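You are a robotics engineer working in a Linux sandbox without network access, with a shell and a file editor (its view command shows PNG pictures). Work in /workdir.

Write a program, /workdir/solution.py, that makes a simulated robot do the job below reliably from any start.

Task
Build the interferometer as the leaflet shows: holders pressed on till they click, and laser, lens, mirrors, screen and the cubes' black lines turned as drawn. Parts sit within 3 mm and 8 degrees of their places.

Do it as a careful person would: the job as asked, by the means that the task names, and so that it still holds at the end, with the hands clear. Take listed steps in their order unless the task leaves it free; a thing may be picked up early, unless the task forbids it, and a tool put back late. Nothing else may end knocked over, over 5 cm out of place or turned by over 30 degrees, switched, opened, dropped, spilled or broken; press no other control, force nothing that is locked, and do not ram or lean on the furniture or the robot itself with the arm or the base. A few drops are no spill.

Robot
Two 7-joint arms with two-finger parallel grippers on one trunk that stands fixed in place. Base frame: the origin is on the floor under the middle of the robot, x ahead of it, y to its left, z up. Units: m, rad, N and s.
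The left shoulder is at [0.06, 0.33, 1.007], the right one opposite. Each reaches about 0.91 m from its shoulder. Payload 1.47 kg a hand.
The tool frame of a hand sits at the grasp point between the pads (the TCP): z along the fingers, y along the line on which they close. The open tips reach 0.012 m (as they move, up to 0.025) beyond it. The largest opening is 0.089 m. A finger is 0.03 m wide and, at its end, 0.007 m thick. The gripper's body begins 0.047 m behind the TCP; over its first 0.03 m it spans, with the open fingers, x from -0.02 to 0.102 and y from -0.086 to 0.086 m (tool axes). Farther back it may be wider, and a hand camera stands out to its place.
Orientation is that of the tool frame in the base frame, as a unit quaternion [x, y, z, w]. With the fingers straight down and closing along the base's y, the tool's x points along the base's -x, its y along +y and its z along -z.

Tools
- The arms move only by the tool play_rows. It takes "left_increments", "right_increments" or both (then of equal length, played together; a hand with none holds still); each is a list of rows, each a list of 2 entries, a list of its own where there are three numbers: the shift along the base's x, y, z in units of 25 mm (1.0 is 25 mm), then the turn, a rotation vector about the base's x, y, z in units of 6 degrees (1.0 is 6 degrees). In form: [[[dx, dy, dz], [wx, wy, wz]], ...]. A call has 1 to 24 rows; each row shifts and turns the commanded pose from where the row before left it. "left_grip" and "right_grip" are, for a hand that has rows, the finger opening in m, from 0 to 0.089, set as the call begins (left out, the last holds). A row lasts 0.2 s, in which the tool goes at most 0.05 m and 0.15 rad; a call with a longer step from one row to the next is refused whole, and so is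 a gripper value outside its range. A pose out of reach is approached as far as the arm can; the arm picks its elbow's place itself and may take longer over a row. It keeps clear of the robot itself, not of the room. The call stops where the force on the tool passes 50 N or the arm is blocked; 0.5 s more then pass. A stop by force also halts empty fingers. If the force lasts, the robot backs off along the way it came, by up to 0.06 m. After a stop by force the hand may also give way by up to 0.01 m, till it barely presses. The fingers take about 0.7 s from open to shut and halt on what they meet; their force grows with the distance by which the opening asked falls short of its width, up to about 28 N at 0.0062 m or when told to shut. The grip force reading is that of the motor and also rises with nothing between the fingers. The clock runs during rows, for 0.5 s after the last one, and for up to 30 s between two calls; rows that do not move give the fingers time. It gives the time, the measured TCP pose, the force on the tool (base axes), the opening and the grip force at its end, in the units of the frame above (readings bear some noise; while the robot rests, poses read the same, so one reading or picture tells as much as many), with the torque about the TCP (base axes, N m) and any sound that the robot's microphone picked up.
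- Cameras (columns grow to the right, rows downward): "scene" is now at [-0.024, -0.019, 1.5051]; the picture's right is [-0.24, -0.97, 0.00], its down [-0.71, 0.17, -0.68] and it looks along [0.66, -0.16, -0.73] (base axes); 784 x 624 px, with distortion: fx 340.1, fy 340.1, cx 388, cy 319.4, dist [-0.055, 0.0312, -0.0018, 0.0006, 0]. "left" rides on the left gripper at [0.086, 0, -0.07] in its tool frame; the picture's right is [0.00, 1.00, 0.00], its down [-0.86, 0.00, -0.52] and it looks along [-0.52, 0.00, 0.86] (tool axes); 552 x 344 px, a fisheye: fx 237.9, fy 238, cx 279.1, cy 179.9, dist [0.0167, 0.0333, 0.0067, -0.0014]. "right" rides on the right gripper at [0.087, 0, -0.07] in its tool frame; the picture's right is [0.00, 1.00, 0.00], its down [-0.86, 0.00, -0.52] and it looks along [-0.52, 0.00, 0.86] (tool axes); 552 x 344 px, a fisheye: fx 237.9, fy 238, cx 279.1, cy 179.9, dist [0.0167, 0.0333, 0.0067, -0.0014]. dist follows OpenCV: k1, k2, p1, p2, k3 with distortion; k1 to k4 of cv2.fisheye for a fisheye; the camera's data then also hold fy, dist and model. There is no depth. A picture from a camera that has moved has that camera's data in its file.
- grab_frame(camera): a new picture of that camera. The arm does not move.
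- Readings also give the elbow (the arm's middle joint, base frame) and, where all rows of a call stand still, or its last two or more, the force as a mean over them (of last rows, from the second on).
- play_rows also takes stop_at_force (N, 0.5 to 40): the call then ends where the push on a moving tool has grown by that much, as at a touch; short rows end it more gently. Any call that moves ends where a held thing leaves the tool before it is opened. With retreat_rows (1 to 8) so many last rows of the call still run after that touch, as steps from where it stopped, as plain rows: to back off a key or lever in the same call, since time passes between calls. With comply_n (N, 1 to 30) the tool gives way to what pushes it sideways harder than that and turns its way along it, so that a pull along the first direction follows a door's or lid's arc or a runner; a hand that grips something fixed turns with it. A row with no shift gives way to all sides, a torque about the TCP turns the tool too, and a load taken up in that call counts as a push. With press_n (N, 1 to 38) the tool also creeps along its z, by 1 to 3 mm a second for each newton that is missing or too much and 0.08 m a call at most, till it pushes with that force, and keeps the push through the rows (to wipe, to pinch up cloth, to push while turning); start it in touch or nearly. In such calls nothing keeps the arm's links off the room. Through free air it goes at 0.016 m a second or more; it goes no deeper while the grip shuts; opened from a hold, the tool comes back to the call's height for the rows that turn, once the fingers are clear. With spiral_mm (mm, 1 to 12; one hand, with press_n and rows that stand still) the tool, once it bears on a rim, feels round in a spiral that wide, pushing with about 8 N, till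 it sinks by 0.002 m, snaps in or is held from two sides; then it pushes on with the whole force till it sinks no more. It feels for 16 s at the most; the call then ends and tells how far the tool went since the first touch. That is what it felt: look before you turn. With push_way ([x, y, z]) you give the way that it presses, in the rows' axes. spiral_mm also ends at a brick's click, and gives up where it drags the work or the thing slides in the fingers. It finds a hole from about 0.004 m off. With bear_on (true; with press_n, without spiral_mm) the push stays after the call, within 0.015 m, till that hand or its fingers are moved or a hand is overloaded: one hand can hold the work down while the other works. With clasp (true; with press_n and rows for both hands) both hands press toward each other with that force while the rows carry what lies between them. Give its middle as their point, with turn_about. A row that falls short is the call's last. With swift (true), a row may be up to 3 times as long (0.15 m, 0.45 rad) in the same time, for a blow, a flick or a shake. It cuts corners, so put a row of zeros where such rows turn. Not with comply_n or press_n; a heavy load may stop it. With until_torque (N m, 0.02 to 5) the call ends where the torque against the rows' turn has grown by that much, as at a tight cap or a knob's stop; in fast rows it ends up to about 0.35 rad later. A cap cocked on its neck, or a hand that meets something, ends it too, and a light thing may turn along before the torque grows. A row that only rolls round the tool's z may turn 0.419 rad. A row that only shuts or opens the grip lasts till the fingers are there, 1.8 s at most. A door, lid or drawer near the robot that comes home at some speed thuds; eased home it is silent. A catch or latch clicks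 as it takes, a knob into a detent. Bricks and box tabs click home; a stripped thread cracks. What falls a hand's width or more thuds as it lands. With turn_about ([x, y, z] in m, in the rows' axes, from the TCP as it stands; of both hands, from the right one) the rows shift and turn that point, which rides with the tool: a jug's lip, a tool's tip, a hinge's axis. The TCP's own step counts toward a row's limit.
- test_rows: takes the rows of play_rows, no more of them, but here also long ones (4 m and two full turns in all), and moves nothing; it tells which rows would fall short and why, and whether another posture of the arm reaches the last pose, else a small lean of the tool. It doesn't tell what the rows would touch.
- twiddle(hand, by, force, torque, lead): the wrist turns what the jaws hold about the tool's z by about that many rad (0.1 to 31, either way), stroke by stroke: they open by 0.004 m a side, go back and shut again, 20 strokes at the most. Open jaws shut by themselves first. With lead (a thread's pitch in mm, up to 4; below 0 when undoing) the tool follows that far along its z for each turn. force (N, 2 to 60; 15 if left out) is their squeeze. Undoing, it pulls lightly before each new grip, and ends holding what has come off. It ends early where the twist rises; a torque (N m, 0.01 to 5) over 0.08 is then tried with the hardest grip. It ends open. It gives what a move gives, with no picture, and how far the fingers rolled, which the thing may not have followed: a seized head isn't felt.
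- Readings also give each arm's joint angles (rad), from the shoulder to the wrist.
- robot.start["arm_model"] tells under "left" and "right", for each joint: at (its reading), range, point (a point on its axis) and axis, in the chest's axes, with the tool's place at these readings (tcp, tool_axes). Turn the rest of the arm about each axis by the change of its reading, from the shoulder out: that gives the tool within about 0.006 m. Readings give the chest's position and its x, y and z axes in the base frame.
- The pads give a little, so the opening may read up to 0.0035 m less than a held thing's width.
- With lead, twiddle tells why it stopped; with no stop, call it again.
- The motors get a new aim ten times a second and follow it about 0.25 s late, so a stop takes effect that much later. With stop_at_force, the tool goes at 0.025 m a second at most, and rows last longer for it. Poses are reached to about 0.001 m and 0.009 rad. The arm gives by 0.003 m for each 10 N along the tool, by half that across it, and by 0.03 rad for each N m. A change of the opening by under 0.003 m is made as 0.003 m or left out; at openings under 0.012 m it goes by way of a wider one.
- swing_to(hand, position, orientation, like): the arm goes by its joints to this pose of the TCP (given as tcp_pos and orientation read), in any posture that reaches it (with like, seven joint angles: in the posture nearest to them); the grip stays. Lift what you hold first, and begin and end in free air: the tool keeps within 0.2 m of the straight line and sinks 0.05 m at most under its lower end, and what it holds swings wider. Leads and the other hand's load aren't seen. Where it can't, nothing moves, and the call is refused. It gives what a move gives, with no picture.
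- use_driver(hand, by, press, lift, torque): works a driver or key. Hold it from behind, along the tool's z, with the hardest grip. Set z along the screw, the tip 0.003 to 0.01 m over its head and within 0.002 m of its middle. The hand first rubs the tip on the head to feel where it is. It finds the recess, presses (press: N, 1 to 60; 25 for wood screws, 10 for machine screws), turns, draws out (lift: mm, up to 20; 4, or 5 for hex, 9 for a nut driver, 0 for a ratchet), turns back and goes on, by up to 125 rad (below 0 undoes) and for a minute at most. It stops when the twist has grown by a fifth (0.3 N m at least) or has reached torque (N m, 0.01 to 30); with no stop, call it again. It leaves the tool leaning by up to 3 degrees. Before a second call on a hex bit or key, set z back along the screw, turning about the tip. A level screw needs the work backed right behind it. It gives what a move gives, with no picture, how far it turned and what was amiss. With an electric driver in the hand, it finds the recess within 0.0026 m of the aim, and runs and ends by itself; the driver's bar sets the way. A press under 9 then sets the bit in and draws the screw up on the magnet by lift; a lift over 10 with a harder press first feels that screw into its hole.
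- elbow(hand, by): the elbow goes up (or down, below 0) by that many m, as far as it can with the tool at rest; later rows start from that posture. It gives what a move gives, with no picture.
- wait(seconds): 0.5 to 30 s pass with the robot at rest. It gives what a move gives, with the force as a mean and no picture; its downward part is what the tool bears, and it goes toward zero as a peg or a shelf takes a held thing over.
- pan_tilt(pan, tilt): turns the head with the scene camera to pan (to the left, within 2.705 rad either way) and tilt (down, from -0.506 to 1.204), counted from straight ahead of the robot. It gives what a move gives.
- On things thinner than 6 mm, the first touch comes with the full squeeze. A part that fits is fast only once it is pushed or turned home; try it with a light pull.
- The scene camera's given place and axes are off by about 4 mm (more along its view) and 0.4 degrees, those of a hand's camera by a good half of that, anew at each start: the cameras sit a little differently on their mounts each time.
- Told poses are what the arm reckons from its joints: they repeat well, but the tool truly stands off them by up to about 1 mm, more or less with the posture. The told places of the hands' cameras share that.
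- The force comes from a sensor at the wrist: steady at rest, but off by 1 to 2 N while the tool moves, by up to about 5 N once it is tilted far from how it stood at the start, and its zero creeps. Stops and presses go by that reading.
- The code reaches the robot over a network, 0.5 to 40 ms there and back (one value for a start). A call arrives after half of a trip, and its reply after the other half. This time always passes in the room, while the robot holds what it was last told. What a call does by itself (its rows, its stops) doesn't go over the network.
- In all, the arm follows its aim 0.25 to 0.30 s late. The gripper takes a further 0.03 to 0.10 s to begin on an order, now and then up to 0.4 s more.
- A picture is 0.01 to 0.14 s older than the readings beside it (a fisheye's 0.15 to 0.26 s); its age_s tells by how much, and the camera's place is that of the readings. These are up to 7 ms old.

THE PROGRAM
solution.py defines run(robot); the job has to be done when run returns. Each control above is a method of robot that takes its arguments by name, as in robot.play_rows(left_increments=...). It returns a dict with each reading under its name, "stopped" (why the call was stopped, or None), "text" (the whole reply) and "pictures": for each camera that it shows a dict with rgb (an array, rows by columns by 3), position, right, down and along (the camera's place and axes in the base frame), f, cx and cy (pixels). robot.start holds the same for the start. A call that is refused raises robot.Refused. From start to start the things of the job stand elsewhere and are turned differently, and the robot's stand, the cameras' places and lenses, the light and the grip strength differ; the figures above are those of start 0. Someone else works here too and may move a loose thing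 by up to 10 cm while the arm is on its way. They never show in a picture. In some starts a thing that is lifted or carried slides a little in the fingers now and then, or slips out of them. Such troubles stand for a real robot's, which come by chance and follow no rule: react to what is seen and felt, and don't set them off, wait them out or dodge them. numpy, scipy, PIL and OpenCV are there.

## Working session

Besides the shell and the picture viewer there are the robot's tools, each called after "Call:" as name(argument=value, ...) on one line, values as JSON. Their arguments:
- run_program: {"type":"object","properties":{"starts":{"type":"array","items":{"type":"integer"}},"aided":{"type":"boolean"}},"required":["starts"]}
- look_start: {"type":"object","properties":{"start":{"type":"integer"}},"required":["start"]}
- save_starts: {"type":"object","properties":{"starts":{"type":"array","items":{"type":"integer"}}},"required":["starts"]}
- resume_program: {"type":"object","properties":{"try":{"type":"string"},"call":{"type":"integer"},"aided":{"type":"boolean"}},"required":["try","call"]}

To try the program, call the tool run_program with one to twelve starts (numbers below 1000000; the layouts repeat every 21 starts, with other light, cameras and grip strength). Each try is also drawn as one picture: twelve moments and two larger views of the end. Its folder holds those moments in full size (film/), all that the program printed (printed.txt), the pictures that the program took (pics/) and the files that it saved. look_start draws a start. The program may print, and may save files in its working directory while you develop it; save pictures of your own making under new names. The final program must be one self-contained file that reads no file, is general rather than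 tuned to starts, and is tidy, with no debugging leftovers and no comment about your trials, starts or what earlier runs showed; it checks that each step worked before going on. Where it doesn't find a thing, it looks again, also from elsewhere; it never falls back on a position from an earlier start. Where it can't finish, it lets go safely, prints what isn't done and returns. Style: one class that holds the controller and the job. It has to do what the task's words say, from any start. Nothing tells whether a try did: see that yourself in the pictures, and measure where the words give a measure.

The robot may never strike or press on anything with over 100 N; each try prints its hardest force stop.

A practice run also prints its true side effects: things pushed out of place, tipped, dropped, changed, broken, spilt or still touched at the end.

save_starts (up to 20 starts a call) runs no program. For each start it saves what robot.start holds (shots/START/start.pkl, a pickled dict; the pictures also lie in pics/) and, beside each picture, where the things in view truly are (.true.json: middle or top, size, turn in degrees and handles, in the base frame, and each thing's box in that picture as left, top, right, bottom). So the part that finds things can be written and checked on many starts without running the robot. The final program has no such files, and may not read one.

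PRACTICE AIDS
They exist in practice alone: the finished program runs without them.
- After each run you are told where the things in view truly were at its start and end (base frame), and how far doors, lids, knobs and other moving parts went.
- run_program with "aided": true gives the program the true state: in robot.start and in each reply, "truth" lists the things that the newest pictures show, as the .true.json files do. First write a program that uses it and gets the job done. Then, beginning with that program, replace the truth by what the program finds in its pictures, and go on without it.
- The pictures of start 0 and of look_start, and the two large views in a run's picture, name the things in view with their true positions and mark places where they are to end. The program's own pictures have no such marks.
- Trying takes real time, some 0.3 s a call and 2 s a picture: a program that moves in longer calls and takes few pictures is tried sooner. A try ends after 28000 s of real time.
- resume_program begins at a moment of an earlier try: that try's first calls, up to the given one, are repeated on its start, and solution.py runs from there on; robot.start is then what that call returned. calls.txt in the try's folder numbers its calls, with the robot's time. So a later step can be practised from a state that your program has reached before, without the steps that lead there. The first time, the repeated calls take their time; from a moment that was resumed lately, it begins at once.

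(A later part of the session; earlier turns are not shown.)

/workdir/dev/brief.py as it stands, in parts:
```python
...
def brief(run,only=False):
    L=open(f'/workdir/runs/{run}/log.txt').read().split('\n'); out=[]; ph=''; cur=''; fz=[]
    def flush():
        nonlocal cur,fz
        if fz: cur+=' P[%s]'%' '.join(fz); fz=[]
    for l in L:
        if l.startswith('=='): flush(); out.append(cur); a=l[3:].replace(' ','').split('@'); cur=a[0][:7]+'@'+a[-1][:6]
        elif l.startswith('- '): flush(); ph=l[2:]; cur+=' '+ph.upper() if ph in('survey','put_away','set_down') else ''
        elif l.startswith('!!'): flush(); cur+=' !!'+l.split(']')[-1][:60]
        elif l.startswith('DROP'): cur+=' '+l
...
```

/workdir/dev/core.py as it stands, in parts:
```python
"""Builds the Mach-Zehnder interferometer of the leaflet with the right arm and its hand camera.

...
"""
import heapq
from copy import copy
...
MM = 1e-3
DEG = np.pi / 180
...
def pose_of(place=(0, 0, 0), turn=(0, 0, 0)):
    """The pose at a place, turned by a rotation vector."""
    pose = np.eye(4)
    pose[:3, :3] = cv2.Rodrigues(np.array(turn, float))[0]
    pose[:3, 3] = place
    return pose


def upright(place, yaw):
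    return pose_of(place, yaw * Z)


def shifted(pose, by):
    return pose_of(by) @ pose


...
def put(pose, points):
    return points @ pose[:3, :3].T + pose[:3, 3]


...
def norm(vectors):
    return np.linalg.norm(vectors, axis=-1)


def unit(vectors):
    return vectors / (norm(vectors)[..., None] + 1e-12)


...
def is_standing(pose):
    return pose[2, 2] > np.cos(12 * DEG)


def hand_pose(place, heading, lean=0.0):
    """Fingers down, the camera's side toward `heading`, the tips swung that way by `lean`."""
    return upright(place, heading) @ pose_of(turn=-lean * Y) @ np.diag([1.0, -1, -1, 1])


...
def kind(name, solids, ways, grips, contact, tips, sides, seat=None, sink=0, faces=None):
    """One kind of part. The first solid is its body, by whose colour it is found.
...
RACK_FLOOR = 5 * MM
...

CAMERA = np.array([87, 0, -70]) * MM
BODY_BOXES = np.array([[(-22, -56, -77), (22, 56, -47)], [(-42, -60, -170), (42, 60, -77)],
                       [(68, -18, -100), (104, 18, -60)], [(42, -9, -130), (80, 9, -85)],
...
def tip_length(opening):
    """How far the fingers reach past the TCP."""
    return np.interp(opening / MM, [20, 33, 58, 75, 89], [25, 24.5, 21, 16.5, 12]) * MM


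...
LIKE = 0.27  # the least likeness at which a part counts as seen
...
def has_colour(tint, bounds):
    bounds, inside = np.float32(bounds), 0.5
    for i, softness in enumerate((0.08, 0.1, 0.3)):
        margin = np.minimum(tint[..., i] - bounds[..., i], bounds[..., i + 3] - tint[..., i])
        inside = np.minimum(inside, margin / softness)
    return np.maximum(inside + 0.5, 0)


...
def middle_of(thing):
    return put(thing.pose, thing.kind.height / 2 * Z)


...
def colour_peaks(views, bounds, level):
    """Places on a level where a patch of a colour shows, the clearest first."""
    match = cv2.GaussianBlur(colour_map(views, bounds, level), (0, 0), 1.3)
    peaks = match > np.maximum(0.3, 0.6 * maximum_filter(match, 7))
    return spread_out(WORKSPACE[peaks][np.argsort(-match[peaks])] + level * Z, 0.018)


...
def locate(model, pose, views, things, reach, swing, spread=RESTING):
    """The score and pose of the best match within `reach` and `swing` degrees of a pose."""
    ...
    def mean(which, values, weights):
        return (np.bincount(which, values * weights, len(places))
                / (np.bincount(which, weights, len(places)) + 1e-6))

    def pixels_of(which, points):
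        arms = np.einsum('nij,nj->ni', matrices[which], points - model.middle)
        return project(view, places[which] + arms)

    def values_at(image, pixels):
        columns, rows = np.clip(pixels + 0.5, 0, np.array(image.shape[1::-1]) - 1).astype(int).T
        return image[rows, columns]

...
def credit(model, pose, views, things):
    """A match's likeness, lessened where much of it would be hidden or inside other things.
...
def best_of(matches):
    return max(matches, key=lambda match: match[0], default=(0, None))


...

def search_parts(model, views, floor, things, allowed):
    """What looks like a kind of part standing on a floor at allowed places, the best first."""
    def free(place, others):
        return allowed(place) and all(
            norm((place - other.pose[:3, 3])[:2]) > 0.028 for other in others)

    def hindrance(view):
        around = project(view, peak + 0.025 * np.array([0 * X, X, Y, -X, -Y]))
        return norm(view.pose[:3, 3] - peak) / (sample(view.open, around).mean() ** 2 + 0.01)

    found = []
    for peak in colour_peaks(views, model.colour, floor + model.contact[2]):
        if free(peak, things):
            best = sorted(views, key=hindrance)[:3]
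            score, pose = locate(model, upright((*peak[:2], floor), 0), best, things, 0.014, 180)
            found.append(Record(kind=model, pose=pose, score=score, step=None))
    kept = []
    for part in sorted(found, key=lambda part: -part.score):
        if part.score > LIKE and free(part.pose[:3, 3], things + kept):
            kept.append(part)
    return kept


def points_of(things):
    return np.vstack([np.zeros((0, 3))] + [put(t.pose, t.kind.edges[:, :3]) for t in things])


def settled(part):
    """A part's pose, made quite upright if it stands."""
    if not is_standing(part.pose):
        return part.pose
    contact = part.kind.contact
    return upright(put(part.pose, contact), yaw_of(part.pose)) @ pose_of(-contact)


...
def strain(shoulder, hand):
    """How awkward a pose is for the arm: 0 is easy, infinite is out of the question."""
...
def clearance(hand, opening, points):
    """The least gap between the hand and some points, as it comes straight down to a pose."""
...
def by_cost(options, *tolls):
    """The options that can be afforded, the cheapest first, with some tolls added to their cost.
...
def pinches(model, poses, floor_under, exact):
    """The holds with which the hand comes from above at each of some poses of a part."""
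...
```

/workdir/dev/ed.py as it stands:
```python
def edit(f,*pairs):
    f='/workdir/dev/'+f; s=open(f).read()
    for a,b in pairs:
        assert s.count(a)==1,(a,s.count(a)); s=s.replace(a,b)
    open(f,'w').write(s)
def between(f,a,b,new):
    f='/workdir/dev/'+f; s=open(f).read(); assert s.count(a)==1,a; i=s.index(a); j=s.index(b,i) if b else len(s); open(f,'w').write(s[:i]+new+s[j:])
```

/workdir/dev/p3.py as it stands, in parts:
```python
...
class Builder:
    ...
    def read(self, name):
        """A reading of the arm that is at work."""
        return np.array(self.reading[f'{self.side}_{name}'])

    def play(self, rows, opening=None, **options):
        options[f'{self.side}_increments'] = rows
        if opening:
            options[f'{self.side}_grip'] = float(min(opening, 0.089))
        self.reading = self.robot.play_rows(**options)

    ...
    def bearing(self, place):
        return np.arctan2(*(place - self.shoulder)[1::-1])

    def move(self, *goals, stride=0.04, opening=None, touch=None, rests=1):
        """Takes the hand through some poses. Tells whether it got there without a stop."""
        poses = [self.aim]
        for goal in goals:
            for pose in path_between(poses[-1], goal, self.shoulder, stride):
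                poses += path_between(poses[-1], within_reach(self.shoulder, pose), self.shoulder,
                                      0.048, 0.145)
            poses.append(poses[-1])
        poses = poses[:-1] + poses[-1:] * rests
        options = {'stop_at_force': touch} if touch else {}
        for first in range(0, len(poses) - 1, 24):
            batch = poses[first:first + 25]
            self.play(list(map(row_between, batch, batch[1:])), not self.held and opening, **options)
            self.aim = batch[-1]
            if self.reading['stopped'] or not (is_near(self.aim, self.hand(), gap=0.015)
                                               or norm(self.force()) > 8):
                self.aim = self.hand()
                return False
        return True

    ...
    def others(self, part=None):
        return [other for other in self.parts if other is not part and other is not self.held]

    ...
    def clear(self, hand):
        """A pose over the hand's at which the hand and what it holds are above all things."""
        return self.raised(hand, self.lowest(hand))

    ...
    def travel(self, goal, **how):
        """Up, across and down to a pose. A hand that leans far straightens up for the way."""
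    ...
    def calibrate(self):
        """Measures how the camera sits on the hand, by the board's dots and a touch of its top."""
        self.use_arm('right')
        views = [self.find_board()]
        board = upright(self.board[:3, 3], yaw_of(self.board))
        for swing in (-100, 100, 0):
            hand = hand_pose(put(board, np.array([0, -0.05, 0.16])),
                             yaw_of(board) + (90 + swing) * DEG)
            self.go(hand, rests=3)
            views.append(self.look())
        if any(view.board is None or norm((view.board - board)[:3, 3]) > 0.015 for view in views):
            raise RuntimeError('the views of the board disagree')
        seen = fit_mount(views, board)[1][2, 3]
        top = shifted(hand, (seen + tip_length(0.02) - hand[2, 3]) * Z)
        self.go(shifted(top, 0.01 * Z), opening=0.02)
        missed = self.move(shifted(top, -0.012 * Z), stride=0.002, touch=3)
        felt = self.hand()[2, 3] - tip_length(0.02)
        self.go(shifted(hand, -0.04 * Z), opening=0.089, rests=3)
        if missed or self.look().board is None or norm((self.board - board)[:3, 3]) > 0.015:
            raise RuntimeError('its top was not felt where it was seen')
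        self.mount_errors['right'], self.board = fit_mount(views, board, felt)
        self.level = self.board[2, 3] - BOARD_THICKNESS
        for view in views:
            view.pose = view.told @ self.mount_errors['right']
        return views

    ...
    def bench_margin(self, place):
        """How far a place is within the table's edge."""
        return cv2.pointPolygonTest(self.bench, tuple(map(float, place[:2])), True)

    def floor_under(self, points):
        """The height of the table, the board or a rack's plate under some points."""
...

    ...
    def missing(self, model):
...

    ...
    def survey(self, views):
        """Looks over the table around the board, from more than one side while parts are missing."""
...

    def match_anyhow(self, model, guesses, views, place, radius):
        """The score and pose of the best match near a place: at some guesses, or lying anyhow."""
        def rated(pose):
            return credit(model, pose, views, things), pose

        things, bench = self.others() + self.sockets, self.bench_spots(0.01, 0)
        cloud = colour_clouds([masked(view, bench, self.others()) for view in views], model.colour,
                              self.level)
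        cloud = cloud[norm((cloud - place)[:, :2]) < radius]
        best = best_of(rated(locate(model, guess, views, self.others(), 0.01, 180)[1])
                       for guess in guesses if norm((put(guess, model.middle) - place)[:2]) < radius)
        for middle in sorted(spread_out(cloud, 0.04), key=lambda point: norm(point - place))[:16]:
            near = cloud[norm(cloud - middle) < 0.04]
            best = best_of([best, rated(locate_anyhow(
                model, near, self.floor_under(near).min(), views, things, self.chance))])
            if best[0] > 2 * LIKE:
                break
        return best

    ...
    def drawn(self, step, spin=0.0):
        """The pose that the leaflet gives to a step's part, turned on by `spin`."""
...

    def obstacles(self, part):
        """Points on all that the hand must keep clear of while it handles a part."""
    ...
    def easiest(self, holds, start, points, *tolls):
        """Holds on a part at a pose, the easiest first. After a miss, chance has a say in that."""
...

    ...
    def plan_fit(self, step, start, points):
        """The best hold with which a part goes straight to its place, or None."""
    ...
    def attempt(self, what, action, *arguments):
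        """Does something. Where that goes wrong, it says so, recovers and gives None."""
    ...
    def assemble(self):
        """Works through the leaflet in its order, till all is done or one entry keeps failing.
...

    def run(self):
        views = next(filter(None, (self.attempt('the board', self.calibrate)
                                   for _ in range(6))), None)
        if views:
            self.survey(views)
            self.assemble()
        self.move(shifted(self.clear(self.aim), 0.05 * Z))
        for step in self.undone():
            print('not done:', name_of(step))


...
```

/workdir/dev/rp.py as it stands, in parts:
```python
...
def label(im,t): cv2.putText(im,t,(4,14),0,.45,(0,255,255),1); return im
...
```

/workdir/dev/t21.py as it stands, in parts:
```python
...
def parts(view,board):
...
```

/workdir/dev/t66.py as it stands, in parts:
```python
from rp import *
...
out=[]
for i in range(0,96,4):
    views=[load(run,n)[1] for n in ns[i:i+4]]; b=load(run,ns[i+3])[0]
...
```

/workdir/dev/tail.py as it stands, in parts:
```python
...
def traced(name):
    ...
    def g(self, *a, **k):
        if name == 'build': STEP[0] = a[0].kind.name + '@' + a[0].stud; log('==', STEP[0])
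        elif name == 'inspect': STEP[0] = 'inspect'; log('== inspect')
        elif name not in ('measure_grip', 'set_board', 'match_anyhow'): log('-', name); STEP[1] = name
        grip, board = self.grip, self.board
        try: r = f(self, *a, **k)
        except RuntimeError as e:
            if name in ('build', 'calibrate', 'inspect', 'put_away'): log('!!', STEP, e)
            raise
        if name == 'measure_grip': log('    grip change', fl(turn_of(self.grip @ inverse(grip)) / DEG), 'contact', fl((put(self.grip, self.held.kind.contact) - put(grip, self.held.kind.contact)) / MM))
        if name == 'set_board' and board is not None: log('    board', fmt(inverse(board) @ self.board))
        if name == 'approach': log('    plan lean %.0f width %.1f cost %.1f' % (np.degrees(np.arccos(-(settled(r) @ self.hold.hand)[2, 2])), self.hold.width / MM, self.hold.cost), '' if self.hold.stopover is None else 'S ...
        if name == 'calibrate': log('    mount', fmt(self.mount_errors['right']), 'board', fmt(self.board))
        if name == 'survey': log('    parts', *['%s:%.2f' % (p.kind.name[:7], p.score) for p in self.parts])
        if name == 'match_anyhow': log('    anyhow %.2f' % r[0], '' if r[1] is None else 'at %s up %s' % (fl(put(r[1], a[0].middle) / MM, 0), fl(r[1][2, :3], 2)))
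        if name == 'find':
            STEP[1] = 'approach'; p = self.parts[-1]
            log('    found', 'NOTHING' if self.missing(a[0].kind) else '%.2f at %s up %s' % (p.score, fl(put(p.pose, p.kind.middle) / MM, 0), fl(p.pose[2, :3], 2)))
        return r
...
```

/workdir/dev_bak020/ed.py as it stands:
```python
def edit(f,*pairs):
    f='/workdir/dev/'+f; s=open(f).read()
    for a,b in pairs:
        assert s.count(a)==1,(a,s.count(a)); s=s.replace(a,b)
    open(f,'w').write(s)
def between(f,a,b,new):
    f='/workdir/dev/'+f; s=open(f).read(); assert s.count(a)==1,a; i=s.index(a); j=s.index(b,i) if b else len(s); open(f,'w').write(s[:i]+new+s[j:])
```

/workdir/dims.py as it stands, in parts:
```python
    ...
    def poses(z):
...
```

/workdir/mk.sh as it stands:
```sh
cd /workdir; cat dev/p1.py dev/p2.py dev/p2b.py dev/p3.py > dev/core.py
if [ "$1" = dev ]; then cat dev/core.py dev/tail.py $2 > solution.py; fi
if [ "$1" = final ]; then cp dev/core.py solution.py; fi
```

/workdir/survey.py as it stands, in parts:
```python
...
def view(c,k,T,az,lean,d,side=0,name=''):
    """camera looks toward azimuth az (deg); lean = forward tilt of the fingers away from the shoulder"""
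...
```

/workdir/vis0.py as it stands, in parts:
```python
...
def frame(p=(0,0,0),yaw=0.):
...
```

```bash
cd /workdir/dev && python3 - <<'E'
from ed import *
edit('p3.py',
('''    def match_anyhow(self, model, guesses, views, place, radius):
        """The score and pose of the best match near a place: at some guesses, or lying anyhow."""
        def rated(pose):
            return credit(model, pose, views, things), pose
''','''    def can_rest(self, model, pose):
        """Whether a part at a pose is borne by something, and not sunk into the table or board."""
        points = put(pose, model.edges[:, :3])
        heights = points[:, 2] - self.floor_under(points)
        gaps = KDTree(points_of(self.others() + self.sockets)).query(points)[0]
        return np.mean(heights < -6 * MM) < 0.2 and min(heights.min(), gaps.min()) < 8 * MM

    def match_anyhow(self, model, guesses, views, place, radius):
        """The score and pose of the best match near a place: at some guesses, or lying anyhow."""
        def rated(pose):
            return credit(model, pose, views, things) * (1 + self.can_rest(model, pose)) / 2, pose
'''),
('''        cloud = cloud[norm((cloud - place)[:, :2]) < radius]
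''','''        cloud = cloud[norm((cloud - place)[:, :2]) < radius]
        cloud = cloud[KDTree(self.leaflet).query(cloud)[0] > 0.02]
'''))
E
cd /workdir && sh mk.sh && cd dev && export OMP_NUM_THREADS=1 OPENBLAS_NUM_THREADS=1 && sed -i 's/for i in range(0,96,4):/for i in range(int(sys.argv[2]),96,8):/' t66.py && (timeout 560 python3 t66.py 030_start2222 0 > /tmp/a0.txt 2>&1 & timeout 560 python3 t66.py 030_start2222 4 > /tmp/a4.txt 2>&1; wait); cat /tmp/a0.txt /tmp/a4.txt | sort -n
```

```text
0 0.32 [ 805. -403.  846.] [-0.   0.1  1. ] air 63 thing 3 leaf 86 t58
4 0.18 [ 798. -232.  788.] [-0.  -0.5  0.9] air 7 thing 49 leaf 101 t63
8 0.11 [ 709. -399.  752.] [-0.3 -0.9  0.2] air -19 thing 7 leaf 141 t44
12 0.26 [ 806. -403.  849.] [-0.  -0.2  1. ] air 66 thing 2 leaf 83 t55
16 0.23 [ 879. -362.  770.] [-0.1  0.   1. ] air 4 thing 51 leaf 8 t58
20 0.20 [ 805. -402.  847.] [-0.   0.1  1. ] air 64 thing 3 leaf 86 t52
24 0.16 [ 702. -419.  785.] [ 1. -0. -0.] air 2 thing 16 leaf 148 t43
28 0.30 [ 806. -402.  847.] [ 0.  -0.1  1. ] air 64 thing 4 leaf 85 t53
32 0.27 [ 630. -608.  754.] [ 0.3 -0.9 -0. ] air -2 thing 0 leaf 193 t32
36 0.14 [ 566. -605.  758.] [0.  1.  0.2] air 4 thing 2 leaf 257 t42
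40 0.22 [ 670. -173.  781.] [0.1 0.2 1. ] air -4 thing 9 leaf 249 t62
44 0.19 [ 668. -163.  781.] [ 1.  -0.1  0.1] air -3 thing 16 leaf 252 t58
48 0.03 [ 648. -618.  770.] [-0.  0.  1.] air -0 thing 3 leaf 183 t20
52 0.25 [ 683. -190.  764.] [ 0.4  0.9 -0. ] air -6 thing 1 leaf 211 t49
56 0.11 [ 644. -298.  779.] [ 1.  -0.2 -0. ] air -4 thing 12 leaf 251 t52
60 0.24 [ 814. -233.  784.] [ 0. -0.  1.] air 0 thing 60 leaf 95 t56
64 0.15 [ 845. -189.  764.] [-0.3 -1.   0. ] air -4 thing 84 leaf 54 t54
68 0.04 [ 659. -611.  771.] [0. 0. 1.] air -0 thing 1 leaf 186 t12
72 0.14 [616.  44. 769.] [ 0.9 -0.4  0.3] air -5 thing 1 leaf 333 t53
76 0.18 [ 805. -403.  846.] [-0.   0.1  1. ] air 63 thing 4 leaf 86 t62
80 0.08 [711. -96. 819.] [-0.  1.  0.] air 58 thing 6 leaf 210 t51
84 0.22 [663. -34. 771.] [ 1. -0.  0.] air 1 thing 1 leaf 258 t54
```

```bash
cd /workdir && ls runs/030_start60; for f in runs/*/log.txt; do if ! grep -q "^DROP" $f; then grep -H "^!!" $f | sed 's/runs\///; s/\/log.txt//' ; fi; done | awk '{ $0=$0; print }' | sed -E "s/@[a-z ]+'/'/" | cut -c1-120 | sort | uniq -c | sed 's/^ *//' | tail -120
```

```text
calls.txt
film
film.png
log.txt
looks.pkl
pics
printed.txt
solution.py
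1 009_start26:!! build it does not go home
1 009_start26:!! fit it does not go home
1 009_start26:!! press it does not go home
6 010_start21:!! ['holder', 'press'] it does not go home
1 010_start26:!! ['holder', 'carry'] stopped in row 6 (right hand): the held thing left the tool; the commanded pose is no
5 010_start26:!! ['holder', 'press'] it does not go home
6 010_start30:!! ['holder', 'press'] it does not go home
6 011_start21:!! ['mirror slide', 'carry'] it does not sit in the fingers as it should
1 011_start21:!! ['mirror slide', 'check'] it does not sit as drawn
1 011_start26:!! ['holder', 'carry'] stopped in row 5 (right hand): the held thing left the tool; the commanded pose is no
6 011_start26:!! ['lens post', 'press'] it does not go home
11 012_start26:!! ['kinematic mount', 'approach'] none was found that can be taken
1 012_start26:!! ['kinematic mount', 'carry'] stopped in row 6 (right hand): the held thing left the tool; the commanded p
1 012_start26:!! ['screen clip', 'carry'] it cannot be put in as it is held
3 012_start26:!! ['screen clip', 'lower'] it does not go home
12 012_start33:!! ['holder', 'approach'] none was found that can be taken
1 012_start33:!! ['holder', 'carry'] stopped in row 5 (right hand): the held thing left the tool; the commanded pose is no
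1 012_start33:!! ['holder', 'carry'] stopped in row 6 (right hand): the held thing left the tool; the commanded pose is no
9 012_start34:!! ['holder', 'approach'] none was found that can be taken
1 012_start34:!! ['holder', 'carry'] stopped in row 6 (right hand): the held thing left the tool; the commanded pose is no
1 012_start34:!! ['holder', 'set_down'] stopped in row 6 (right hand): the held thing left the tool; the commanded pose is
1 012_start34:!! ['holder', 'take'] the grip is not as wide as the part
3 012_start35:!! ['kinematic mount', 'lower'] it does not go home
3 012_start35:!! ['mirror slide', 'approach'] it keeps moving
5 012_start35:!! ['mirror slide', 'carry'] it cannot be put in as it is held
1 012_start35:!! ['mirror slide', 'lower'] it does not go home
1 012_start35:!! ['screen clip', 'lower'] it does not go home
7 014_start26:!! ['cube table', 'approach'] none was found that can be taken
1 014_start26:!! ['cube table', 'carry'] stopped in row 5 (right hand): the held thing left the tool; the commanded pose i
1 014_start26:!! ['cube table', 'find'] stopped in row 5 (right hand): the force on the tool passed its limit at 105 N (th
1 014_start26:!! ['holder', 'carry'] stopped in row 5 (right hand): the held thing left the tool; the commanded pose is no
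9 014_start33:!! ['cube table', 'approach'] none was found that can be taken
1 014_start33:!! ['cube table', 'carry'] stopped in row 8 (right hand): the held thing left the tool; the commanded pose i
1 014_start34:!! ['', 'calibrate'] its top was not felt where it was seen
1 014_start35:!! ['holder', 'carry'] stopped in row 5 (right hand): the held thing left the tool; the commanded pose is no
1 014_start36:!! ['holder', 'carry'] stopped in row 18 (right hand): the held thing left the tool; the commanded pose is n
1 014_start36:!! ['holder', 'carry'] stopped in row 5 (right hand): the held thing left the tool; the commanded pose is no
1 014_start36:!! ['holder', 'set_down'] stopped in row 5 (right hand): the held thing left the tool; the commanded pose is
6 020_start60:!! ['', 'calibrate'] the views of the board disagree
2 020_start64:!! ['screen', 'approach'] none was found that can be taken
2 020_start64:!! ['screen', 'check'] it does not sit as drawn
1 020_start65:!! ['cube table', 'carry'] stopped in row 5 (right hand): the held thing left the tool; the commanded pose i
1 020_start65:!! ['laser', 'carry'] stopped in row 5 (right hand): the held thing left the tool; the commanded pose is now
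1 020_start65:!! ['mirror slide', 'carry'] stopped in row 21 (right hand): the held thing left the tool; the commanded pos
1 030_start14:!! ['screen clip', 'carry'] stopped in row 4 (right hand): the held thing left the tool; the commanded pose 
1 030_start2117:!! ['', 'calibrate'] its top was not felt where it was seen
1 030_start2117:!! ['cube table', 'carry'] stopped in row 5 (right hand): the held thing left the tool; the commanded pose
1 030_start2193:!! ['', 'calibrate'] its top was not felt where it was seen
1 030_start2220:!! ['cube table', 'carry'] stopped in row 6 (right hand): the held thing left the tool; the commanded pose
1 030_start2220:!! ['holder', 'approach'] it is not where it was
1 030_start2220:!! ['screen', 'check'] it does not sit as drawn
1 030_start2222:!! ['', 'calibrate'] its top was not felt where it was seen
1 030_start2222:!! ['screen', 'approach'] none was found that can be taken
1 030_start2222:!! ['screen', 'check'] it does not sit as drawn
1 030_start60:!! ['holder', 'carry'] stopped in row 5 (right hand): the held thing left the tool; the commanded pose is no
1 030_start60:!! ['laser cradle', 'carry'] stopped in row 6 (right hand): the held thing left the tool; the commanded pose
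1 030_start60:!! ['lens post', 'carry'] stopped in row 4 (right hand): the held thing left the tool; the commanded pose is
1 030_start64:!! ['holder', 'approach'] it is not where it was
```

```bash
cd /workdir && awk 'length>100 {print FILENAME":"FNR": "$0}' dev/p1.py dev/p2.py dev/p2b.py dev/p3.py; grep -n "score" dev/p3.py dev/tail.py | cut -c1-170
```

```text
dev/p1.py:341:     """The fingers, from their tips up, as boxes (lowest corner, highest corner) in the tool frame."""
dev/p2.py:58:     """The places over a floor that lie amid a patch of a colour in all views, the clearest first."""
dev/p2.py:137:         colour = has_colour(values_at(view.tint, pixels_of(which, spots[shown, :3])), spots[shown, 7:])
dev/p2b.py:121:             hand = hand_pose(spot, heading, lean) @ pose_of((15 * MM * np.sign(lean), 0, -tip_length(0)))
dev/p3.py:52:         return pose_of(self.read('tcp_pos'), Rotation.from_quat(self.read('orientation')).as_rotvec())
dev/p3.py:72:             self.play(list(map(row_between, batch, batch[1:])), not self.held and opening, **options)
dev/p3.py:102:         tops = [part.pose[2, 3] + part.kind.height * max(0, part.pose[2, 2]) for part in self.others()]
dev/p3.py:182:         eye = pose_of(-CAMERA - distance * unit(np.array([-0.6, 0, 0.8] if slant else [-0.3, 0, 0.95])))
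dev/p3.py:185:                          hand=self.clear(hand_pose(place + back * inward, heading, lean * DEG) @ eye))
dev/p3.py:188:                              lambda stand: 99 * (clearance(stand.hand, 0.089, self.leaflet) < 0.03)))
dev/p3.py:249:             floor = np.maximum(floor, RACK_FLOOR * (np.abs(local) < -socket.kind.corners[0, :2]).all(-1))
dev/p3.py:272:         """Looks over the table around the board, from more than one side while parts are missing."""
dev/p3.py:318:                        for guess in guesses if norm((put(guess, model.middle) - place)[:2]) < radius)
dev/p3.py:328:         """Looks for a part around a place, and again from closer by where it lies off the middle."""
dev/p3.py:443:         merit = (np.minimum(room, 0.09) + (room > 0.05) + (reach < 0.76) - 0.3 * np.abs(reach - 0.52)
dev/p3.py:511:             holds = self.easiest(pinches(part.kind, [goal], self.floor_under, exact=False), goal, points)
dev/p3.py:521:             goals += [shifted(part.pose, shift) for shift in list(takewhile(is_free, shifts))[7::10]]
dev/p3.py:544:             ready = is_standing(part.pose) and self.plan_fit(step, settled(part), self.obstacles(part))
dev/p3.py:617:         hand, shift = part.pose @ self.hold.hand, (self.hold.stopover - part.pose)[:3, 3] * [1, 1, 0]
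dev/p3.py:674:         """Brings the held part over its place and measures both. Gives the turn to put it in with."""
dev/p3.py:794:         """Books a part if it sits as drawn, by the views or else by a closer look from all sides."""
dev/p3.py:833:         """Looks at the top part on each stud. Those that don't sit as drawn are to be done again."""
dev/p3.py:308:        """The score and pose of the best match near a place: at some guesses, or lying anyhow."""
dev/p3.py:330:            score, pose = self.match_anyhow(model, guesses, self.look_around(place), place, radius)
dev/p3.py:331:            if score < 0.7 * LIKE or norm((put(pose, model.middle) - place)[:2]) < 0.03:
dev/p3.py:334:        return score, pose
dev/p3.py:358:            self.parts.append(Record(kind=model, score=best[0], pose=best[1], step=None))
dev/p3.py:580:            score, pose = best_of(locate(model, guess, [view], self.others(part), 0.008, 10, spread)
dev/p3.py:582:            if score < LIKE:
dev/p3.py:668:        score, pose = locate(base.kind, base.pose, [view], things, 0.002, 30, SEATED)
dev/p3.py:669:        if score > 1.5 * LIKE and base.kind.ways and not is_near(base.pose, pose, 3 * DEG):
dev/p3.py:671:        return view.board is not None or score > 1.5 * LIKE
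dev/p3.py:801:            score, pose = locate_seated(step.kind, goal, views, self.others(part))
dev/p3.py:802:            if score > LIKE and is_near(goal @ top, pose @ top, 5 * DEG):
dev/p3.py:806:        if score < 1.8 * LIKE:
dev/tail.py:54:        if name == 'survey': log('    parts', *['%s:%.2f' % (p.kind.name[:7], p.score) for p in self.parts])
dev/tail.py:58:            log('    found', 'NOTHING' if self.missing(a[0].kind) else '%.2f at %s up %s' % (p.score, fl(put(p.pose, p.kind.middle) / MM, 0), fl(p.pose[2, 
```

```bash
cd /workdir && rm -rf dev_bak030 && mkdir dev_bak030 && cp dev/p*.py dev/tail.py dev_bak030/ && cd dev && python3 - <<'E'
from ed import *
between('p1.py','"""Builds the Mach','import heapq','''"""Builds the Mach-Zehnder interferometer of the leaflet, guided by the hand cameras.

The right arm finds the board by its dots and the parts by matching their shapes and colours to its
pictures. It then works through the leaflet: a holder counts once it has clicked, any other part
once it is seen to sit as drawn. What has slipped or been moved is looked for and taken anew; the
left arm only helps with what lies out of the right one's reach.

Poses are 4 x 4 matrices in the base frame. A part's own frame has its origin in the middle of
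its foot, z up and x along its longer side. The board's frame lies in the middle of its top,
with x along the long side toward the screen's end and y toward the label.
"""
''')
edit('p1.py',
('''"""The fingers, from their tips up, as boxes (lowest corner, highest corner) in the tool frame."""''',
 '''"""The fingers, from their tips up, as boxes (lowest and highest corner) in the tool frame."""'''))
edit('p2.py',
('''"""The places over a floor that lie amid a patch of a colour in all views, the clearest first."""''',
 '''"""Places over a floor that lie amid a patch of a colour in all views, the clearest first."""'''),
('''        colour = has_colour(values_at(view.tint, pixels_of(which, spots[shown, :3])), spots[shown, 7:])
        total += np.sqrt(np.maximum(edge, 0.01)) * mean(which, colour, np.sqrt(areas[areas > 0]))
''','''        tint = values_at(view.tint, pixels_of(which, spots[shown, :3]))
        colour = mean(which, has_colour(tint, spots[shown, 7:]), np.sqrt(areas[areas > 0]))
        total += np.sqrt(np.maximum(edge, 0.01)) * colour
'''),
('''    found = []
    for peak in colour_peaks(views, model.colour, floor + model.contact[2]):
        if free(peak, things):
            best = sorted(views, key=hindrance)[:3]
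            score, pose = locate(model, upright((*peak[:2], floor), 0), best, things, 0.014, 180)
            found.append(Record(kind=model, pose=pose, score=score, step=None))
    kept = []
    for part in sorted(found, key=lambda part: -part.score):
        if part.score > LIKE and free(part.pose[:3, 3], things + kept):
            kept.append(part)
    return kept
''','''    matches, parts = [], []
    for peak in colour_peaks(views, model.colour, floor + model.contact[2]):
        if free(peak, things):
            best = sorted(views, key=hindrance)[:3]
            matches.append(locate(model, upright((*peak[:2], floor), 0), best, things, 0.014, 180))
    for score, pose in sorted(matches, key=lambda match: -match[0]):
        if score > LIKE and free(pose[:3, 3], things + parts):
            parts.append(loose_part(model, pose))
    return parts
'''),
('''def search_parts(model''','''def loose_part(model, pose):
    """A part on the table. Once it is built in, `step` holds its entry of the leaflet."""
    return Record(kind=model, pose=pose, step=None)


def search_parts(model'''))
edit('p2b.py',
('''            hand = hand_pose(spot, heading, lean) @ pose_of((15 * MM * np.sign(lean), 0, -tip_length(0)))
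''','''            rim = 15 * MM * np.sign(lean) * X - tip_length(0) * Z
            hand = hand_pose(spot, heading, lean) @ pose_of(rim)
'''))
edit('p3.py',
('''        return pose_of(self.read('tcp_pos'), Rotation.from_quat(self.read('orientation')).as_rotvec())
''','''        turn = Rotation.from_quat(self.read('orientation'))
        return pose_of(self.read('tcp_pos'), turn.as_rotvec())
'''),
('''            batch = poses[first:first + 25]
            self.play(list(map(row_between, batch, batch[1:])), not self.held and opening, **options)
''','''            batch = poses[first:first + 25]
            rows = list(map(row_between, batch, batch[1:]))
            self.play(rows, None if self.held else opening, **options)
'''),
('''        tops = [part.pose[2, 3] + part.kind.height * max(0, part.pose[2, 2]) for part in self.others()]
''','''        tops = [part.pose[2, 3] + part.kind.height * max(0, part.pose[2, 2])
                for part in self.others()]
'''),
('''        eye = pose_of(-CAMERA - distance * unit(np.array([-0.6, 0, 0.8] if slant else [-0.3, 0, 0.95])))
        inward, heading = unit((self.shoulder - place) * [1, 1, 0]), self.bearing(place) + swing
        stands = [Record(cost=30 * back + lean / 100,
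                         hand=self.clear(hand_pose(place + back * inward, heading, lean * DEG) @ eye))
                  for back in np.arange(0, 0.4, 0.02) for lean in range(0 if slant else 10, 46, 5)]
        stand = next(by_cost(stands, lambda stand: min(strain(self.shoulder, stand.hand), 99),
                             lambda stand: 99 * (clearance(stand.hand, 0.089, self.leaflet) < 0.03)))
        self.travel(stand.hand, opening=0.089)
''','''        def stand(back, lean):
            hand = hand_pose(place + back * inward, heading, lean * DEG)
            return Record(hand=self.clear(hand @ pose_of(-CAMERA - distance * sight)),
                          cost=30 * back + lean / 100)

        def trouble(option):
            return (min(strain(self.shoulder, option.hand), 99)
                    + 99 * (clearance(option.hand, WIDE_OPEN, self.leaflet) < 0.03))

        sight = unit(np.array([-0.6, 0, 0.8] if slant else [-0.3, 0, 0.95]))
        inward, heading = unit((self.shoulder - place) * [1, 1, 0]), self.bearing(place) + swing
        stands = [stand(back, lean) for back in np.arange(0, 0.4, 0.02)
                  for lean in range(0 if slant else 10, 46, 5)]
        self.travel(next(by_cost(stands, trouble)).hand, opening=WIDE_OPEN)
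'''),
('''            floor = np.maximum(floor, RACK_FLOOR * (np.abs(local) < -socket.kind.corners[0, :2]).all(-1))
''','''            on_plate = (np.abs(local) < -socket.kind.corners[0, :2]).all(-1)
            floor = np.maximum(floor, RACK_FLOOR * on_plate)
'''),
('''"""Looks over the table around the board, from more than one side while parts are missing."""''',
 '''"""Looks over the table around the board, and from further sides while parts are missing."""'''),
('''        best = best_of(rated(locate(model, guess, views, self.others(), 0.01, 180)[1])
                       for guess in guesses if norm((put(guess, model.middle) - place)[:2]) < radius)
''','''        guesses = [pose for pose in guesses if norm((put(pose, model.middle) - place)[:2]) < radius]
        best = best_of(rated(locate(model, guess, views, self.others(), 0.01, 180)[1])
                       for guess in guesses)
'''),
('''"""Looks for a part around a place, and again from closer by where it lies off the middle."""''',
 '''"""Looks for a part around a place, and again from close by if it lies off the middle."""'''),
('''Record(kind=model, score=best[0], pose=best[1], step=None)''','''loose_part(model, best[1])'''),
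('''        merit = (np.minimum(room, 0.09) + (room > 0.05) + (reach < 0.76) - 0.3 * np.abs(reach - 0.52)
                 + 0.5 * np.minimum([self.bench_margin(spot) for spot in spots], 0.12))
''','''        margins = [self.bench_margin(spot) for spot in spots]
        merit = (np.minimum(room, 0.09) + (room > 0.05) + 0.5 * np.minimum(margins, 0.12)
                 + (reach < 0.76) - 0.3 * np.abs(reach - 0.52))
'''),
('''            holds = self.easiest(pinches(part.kind, [goal], self.floor_under, exact=False), goal, points)
            return next(holds, Record(cost=25)).cost + 30 * norm((goal - part.pose)[:3, 3])
''','''            holds = pinches(part.kind, [goal], self.floor_under, exact=False)
            best = next(self.easiest(holds, goal, points), Record(cost=25))
            return best.cost + 30 * norm((goal - part.pose)[:3, 3])
'''),
('''            goals += [shifted(part.pose, shift) for shift in list(takewhile(is_free, shifts))[7::10]]
''','''            way = list(takewhile(is_free, shifts))
            goals += [shifted(part.pose, shift) for shift in way[7::10]]
'''),
('''            ready = is_standing(part.pose) and self.plan_fit(step, settled(part), self.obstacles(part))
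            place = middle_of(part)
''','''            place, points = middle_of(part), self.obstacles(part)
            ready = is_standing(part.pose) and self.plan_fit(step, settled(part), points)
'''),
('''        hand, shift = part.pose @ self.hold.hand, (self.hold.stopover - part.pose)[:3, 3] * [1, 1, 0]
''','''        hand = part.pose @ self.hold.hand
        shift = (self.hold.stopover - part.pose)[:3, 3] * [1, 1, 0]
'''),
('''"""Brings the held part over its place and measures both. Gives the turn to put it in with."""''',
 '''"""Brings the held part over its place and measures both. Gives the spin to put it in at."""'''),
('''"""Books a part if it sits as drawn, by the views or else by a closer look from all sides."""''',
 '''"""Books a part if it sits as drawn, by the views or else by a closer look all round."""'''),
('''"""Looks at the top part on each stud. Those that don't sit as drawn are to be done again."""''',
 '''"""Looks at the top part on each stud. What doesn't sit as drawn is to be done again."""'''))
import re
for f in ('p2b.py','p3.py'):
    s=open(f).read(); s=s.replace('0.089','WIDE_OPEN'); open(f,'w').write(s)
edit('p1.py',("CAMERA = np.array([87, 0, -70]) * MM\n","WIDE_OPEN = 0.089\nCAMERA = np.array([87, 0, -70]) * MM\n"))
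edit('tail.py',("*['%s:%.2f' % (p.kind.name[:7], p.score) for p in self.parts]","len(self.parts)"),("'%.2f at %s up %s' % (p.score, fl","'at %s up %s' % (fl"))
edit('p3.py',('''    def run(self):
        views = next(filter(None, (self.attempt('the board', self.calibrate)
                                   for _ in range(6))), None)
        if views:
            self.survey(views)
            self.assemble()
''','''    def prepare(self):
        """Finds the board and the parts. Tells whether there are any."""
        self.survey(self.calibrate())
        return bool(self.parts)

    def run(self):
        if any(self.attempt('the first look', self.prepare) for _ in range(6)):
            self.assemble()
'''),("raise RuntimeError('its top was not felt where it was seen')","raise RuntimeError('the board was not felt where it was seen')"))
E
cd /workdir && sh mk.sh dev && python3 dev/lint.py && grep -n WIDE_OPEN dev/core.py
```

```text
unused globals []
unknown attrs set() unused set()
long lines []
334:WIDE_OPEN = 0.089
992:            for play, more in ((14 * MM, 0), (7 * MM, 3)) if width + play < WIDE_OPEN]
1134:            options[f'{self.side}_grip'] = float(min(opening, WIDE_OPEN))
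1278:                    + 99 * (clearance(option.hand, WIDE_OPEN, self.leaflet) < 0.03))
1284:        self.travel(next(by_cost(stands, trouble)).hand, opening=WIDE_OPEN)
1300:            self.travel(shifted(HOME[self.side], aside * Y), opening=WIDE_OPEN)
1323:        self.go(shifted(hand, -0.04 * Z), opening=WIDE_OPEN, rests=3)
```

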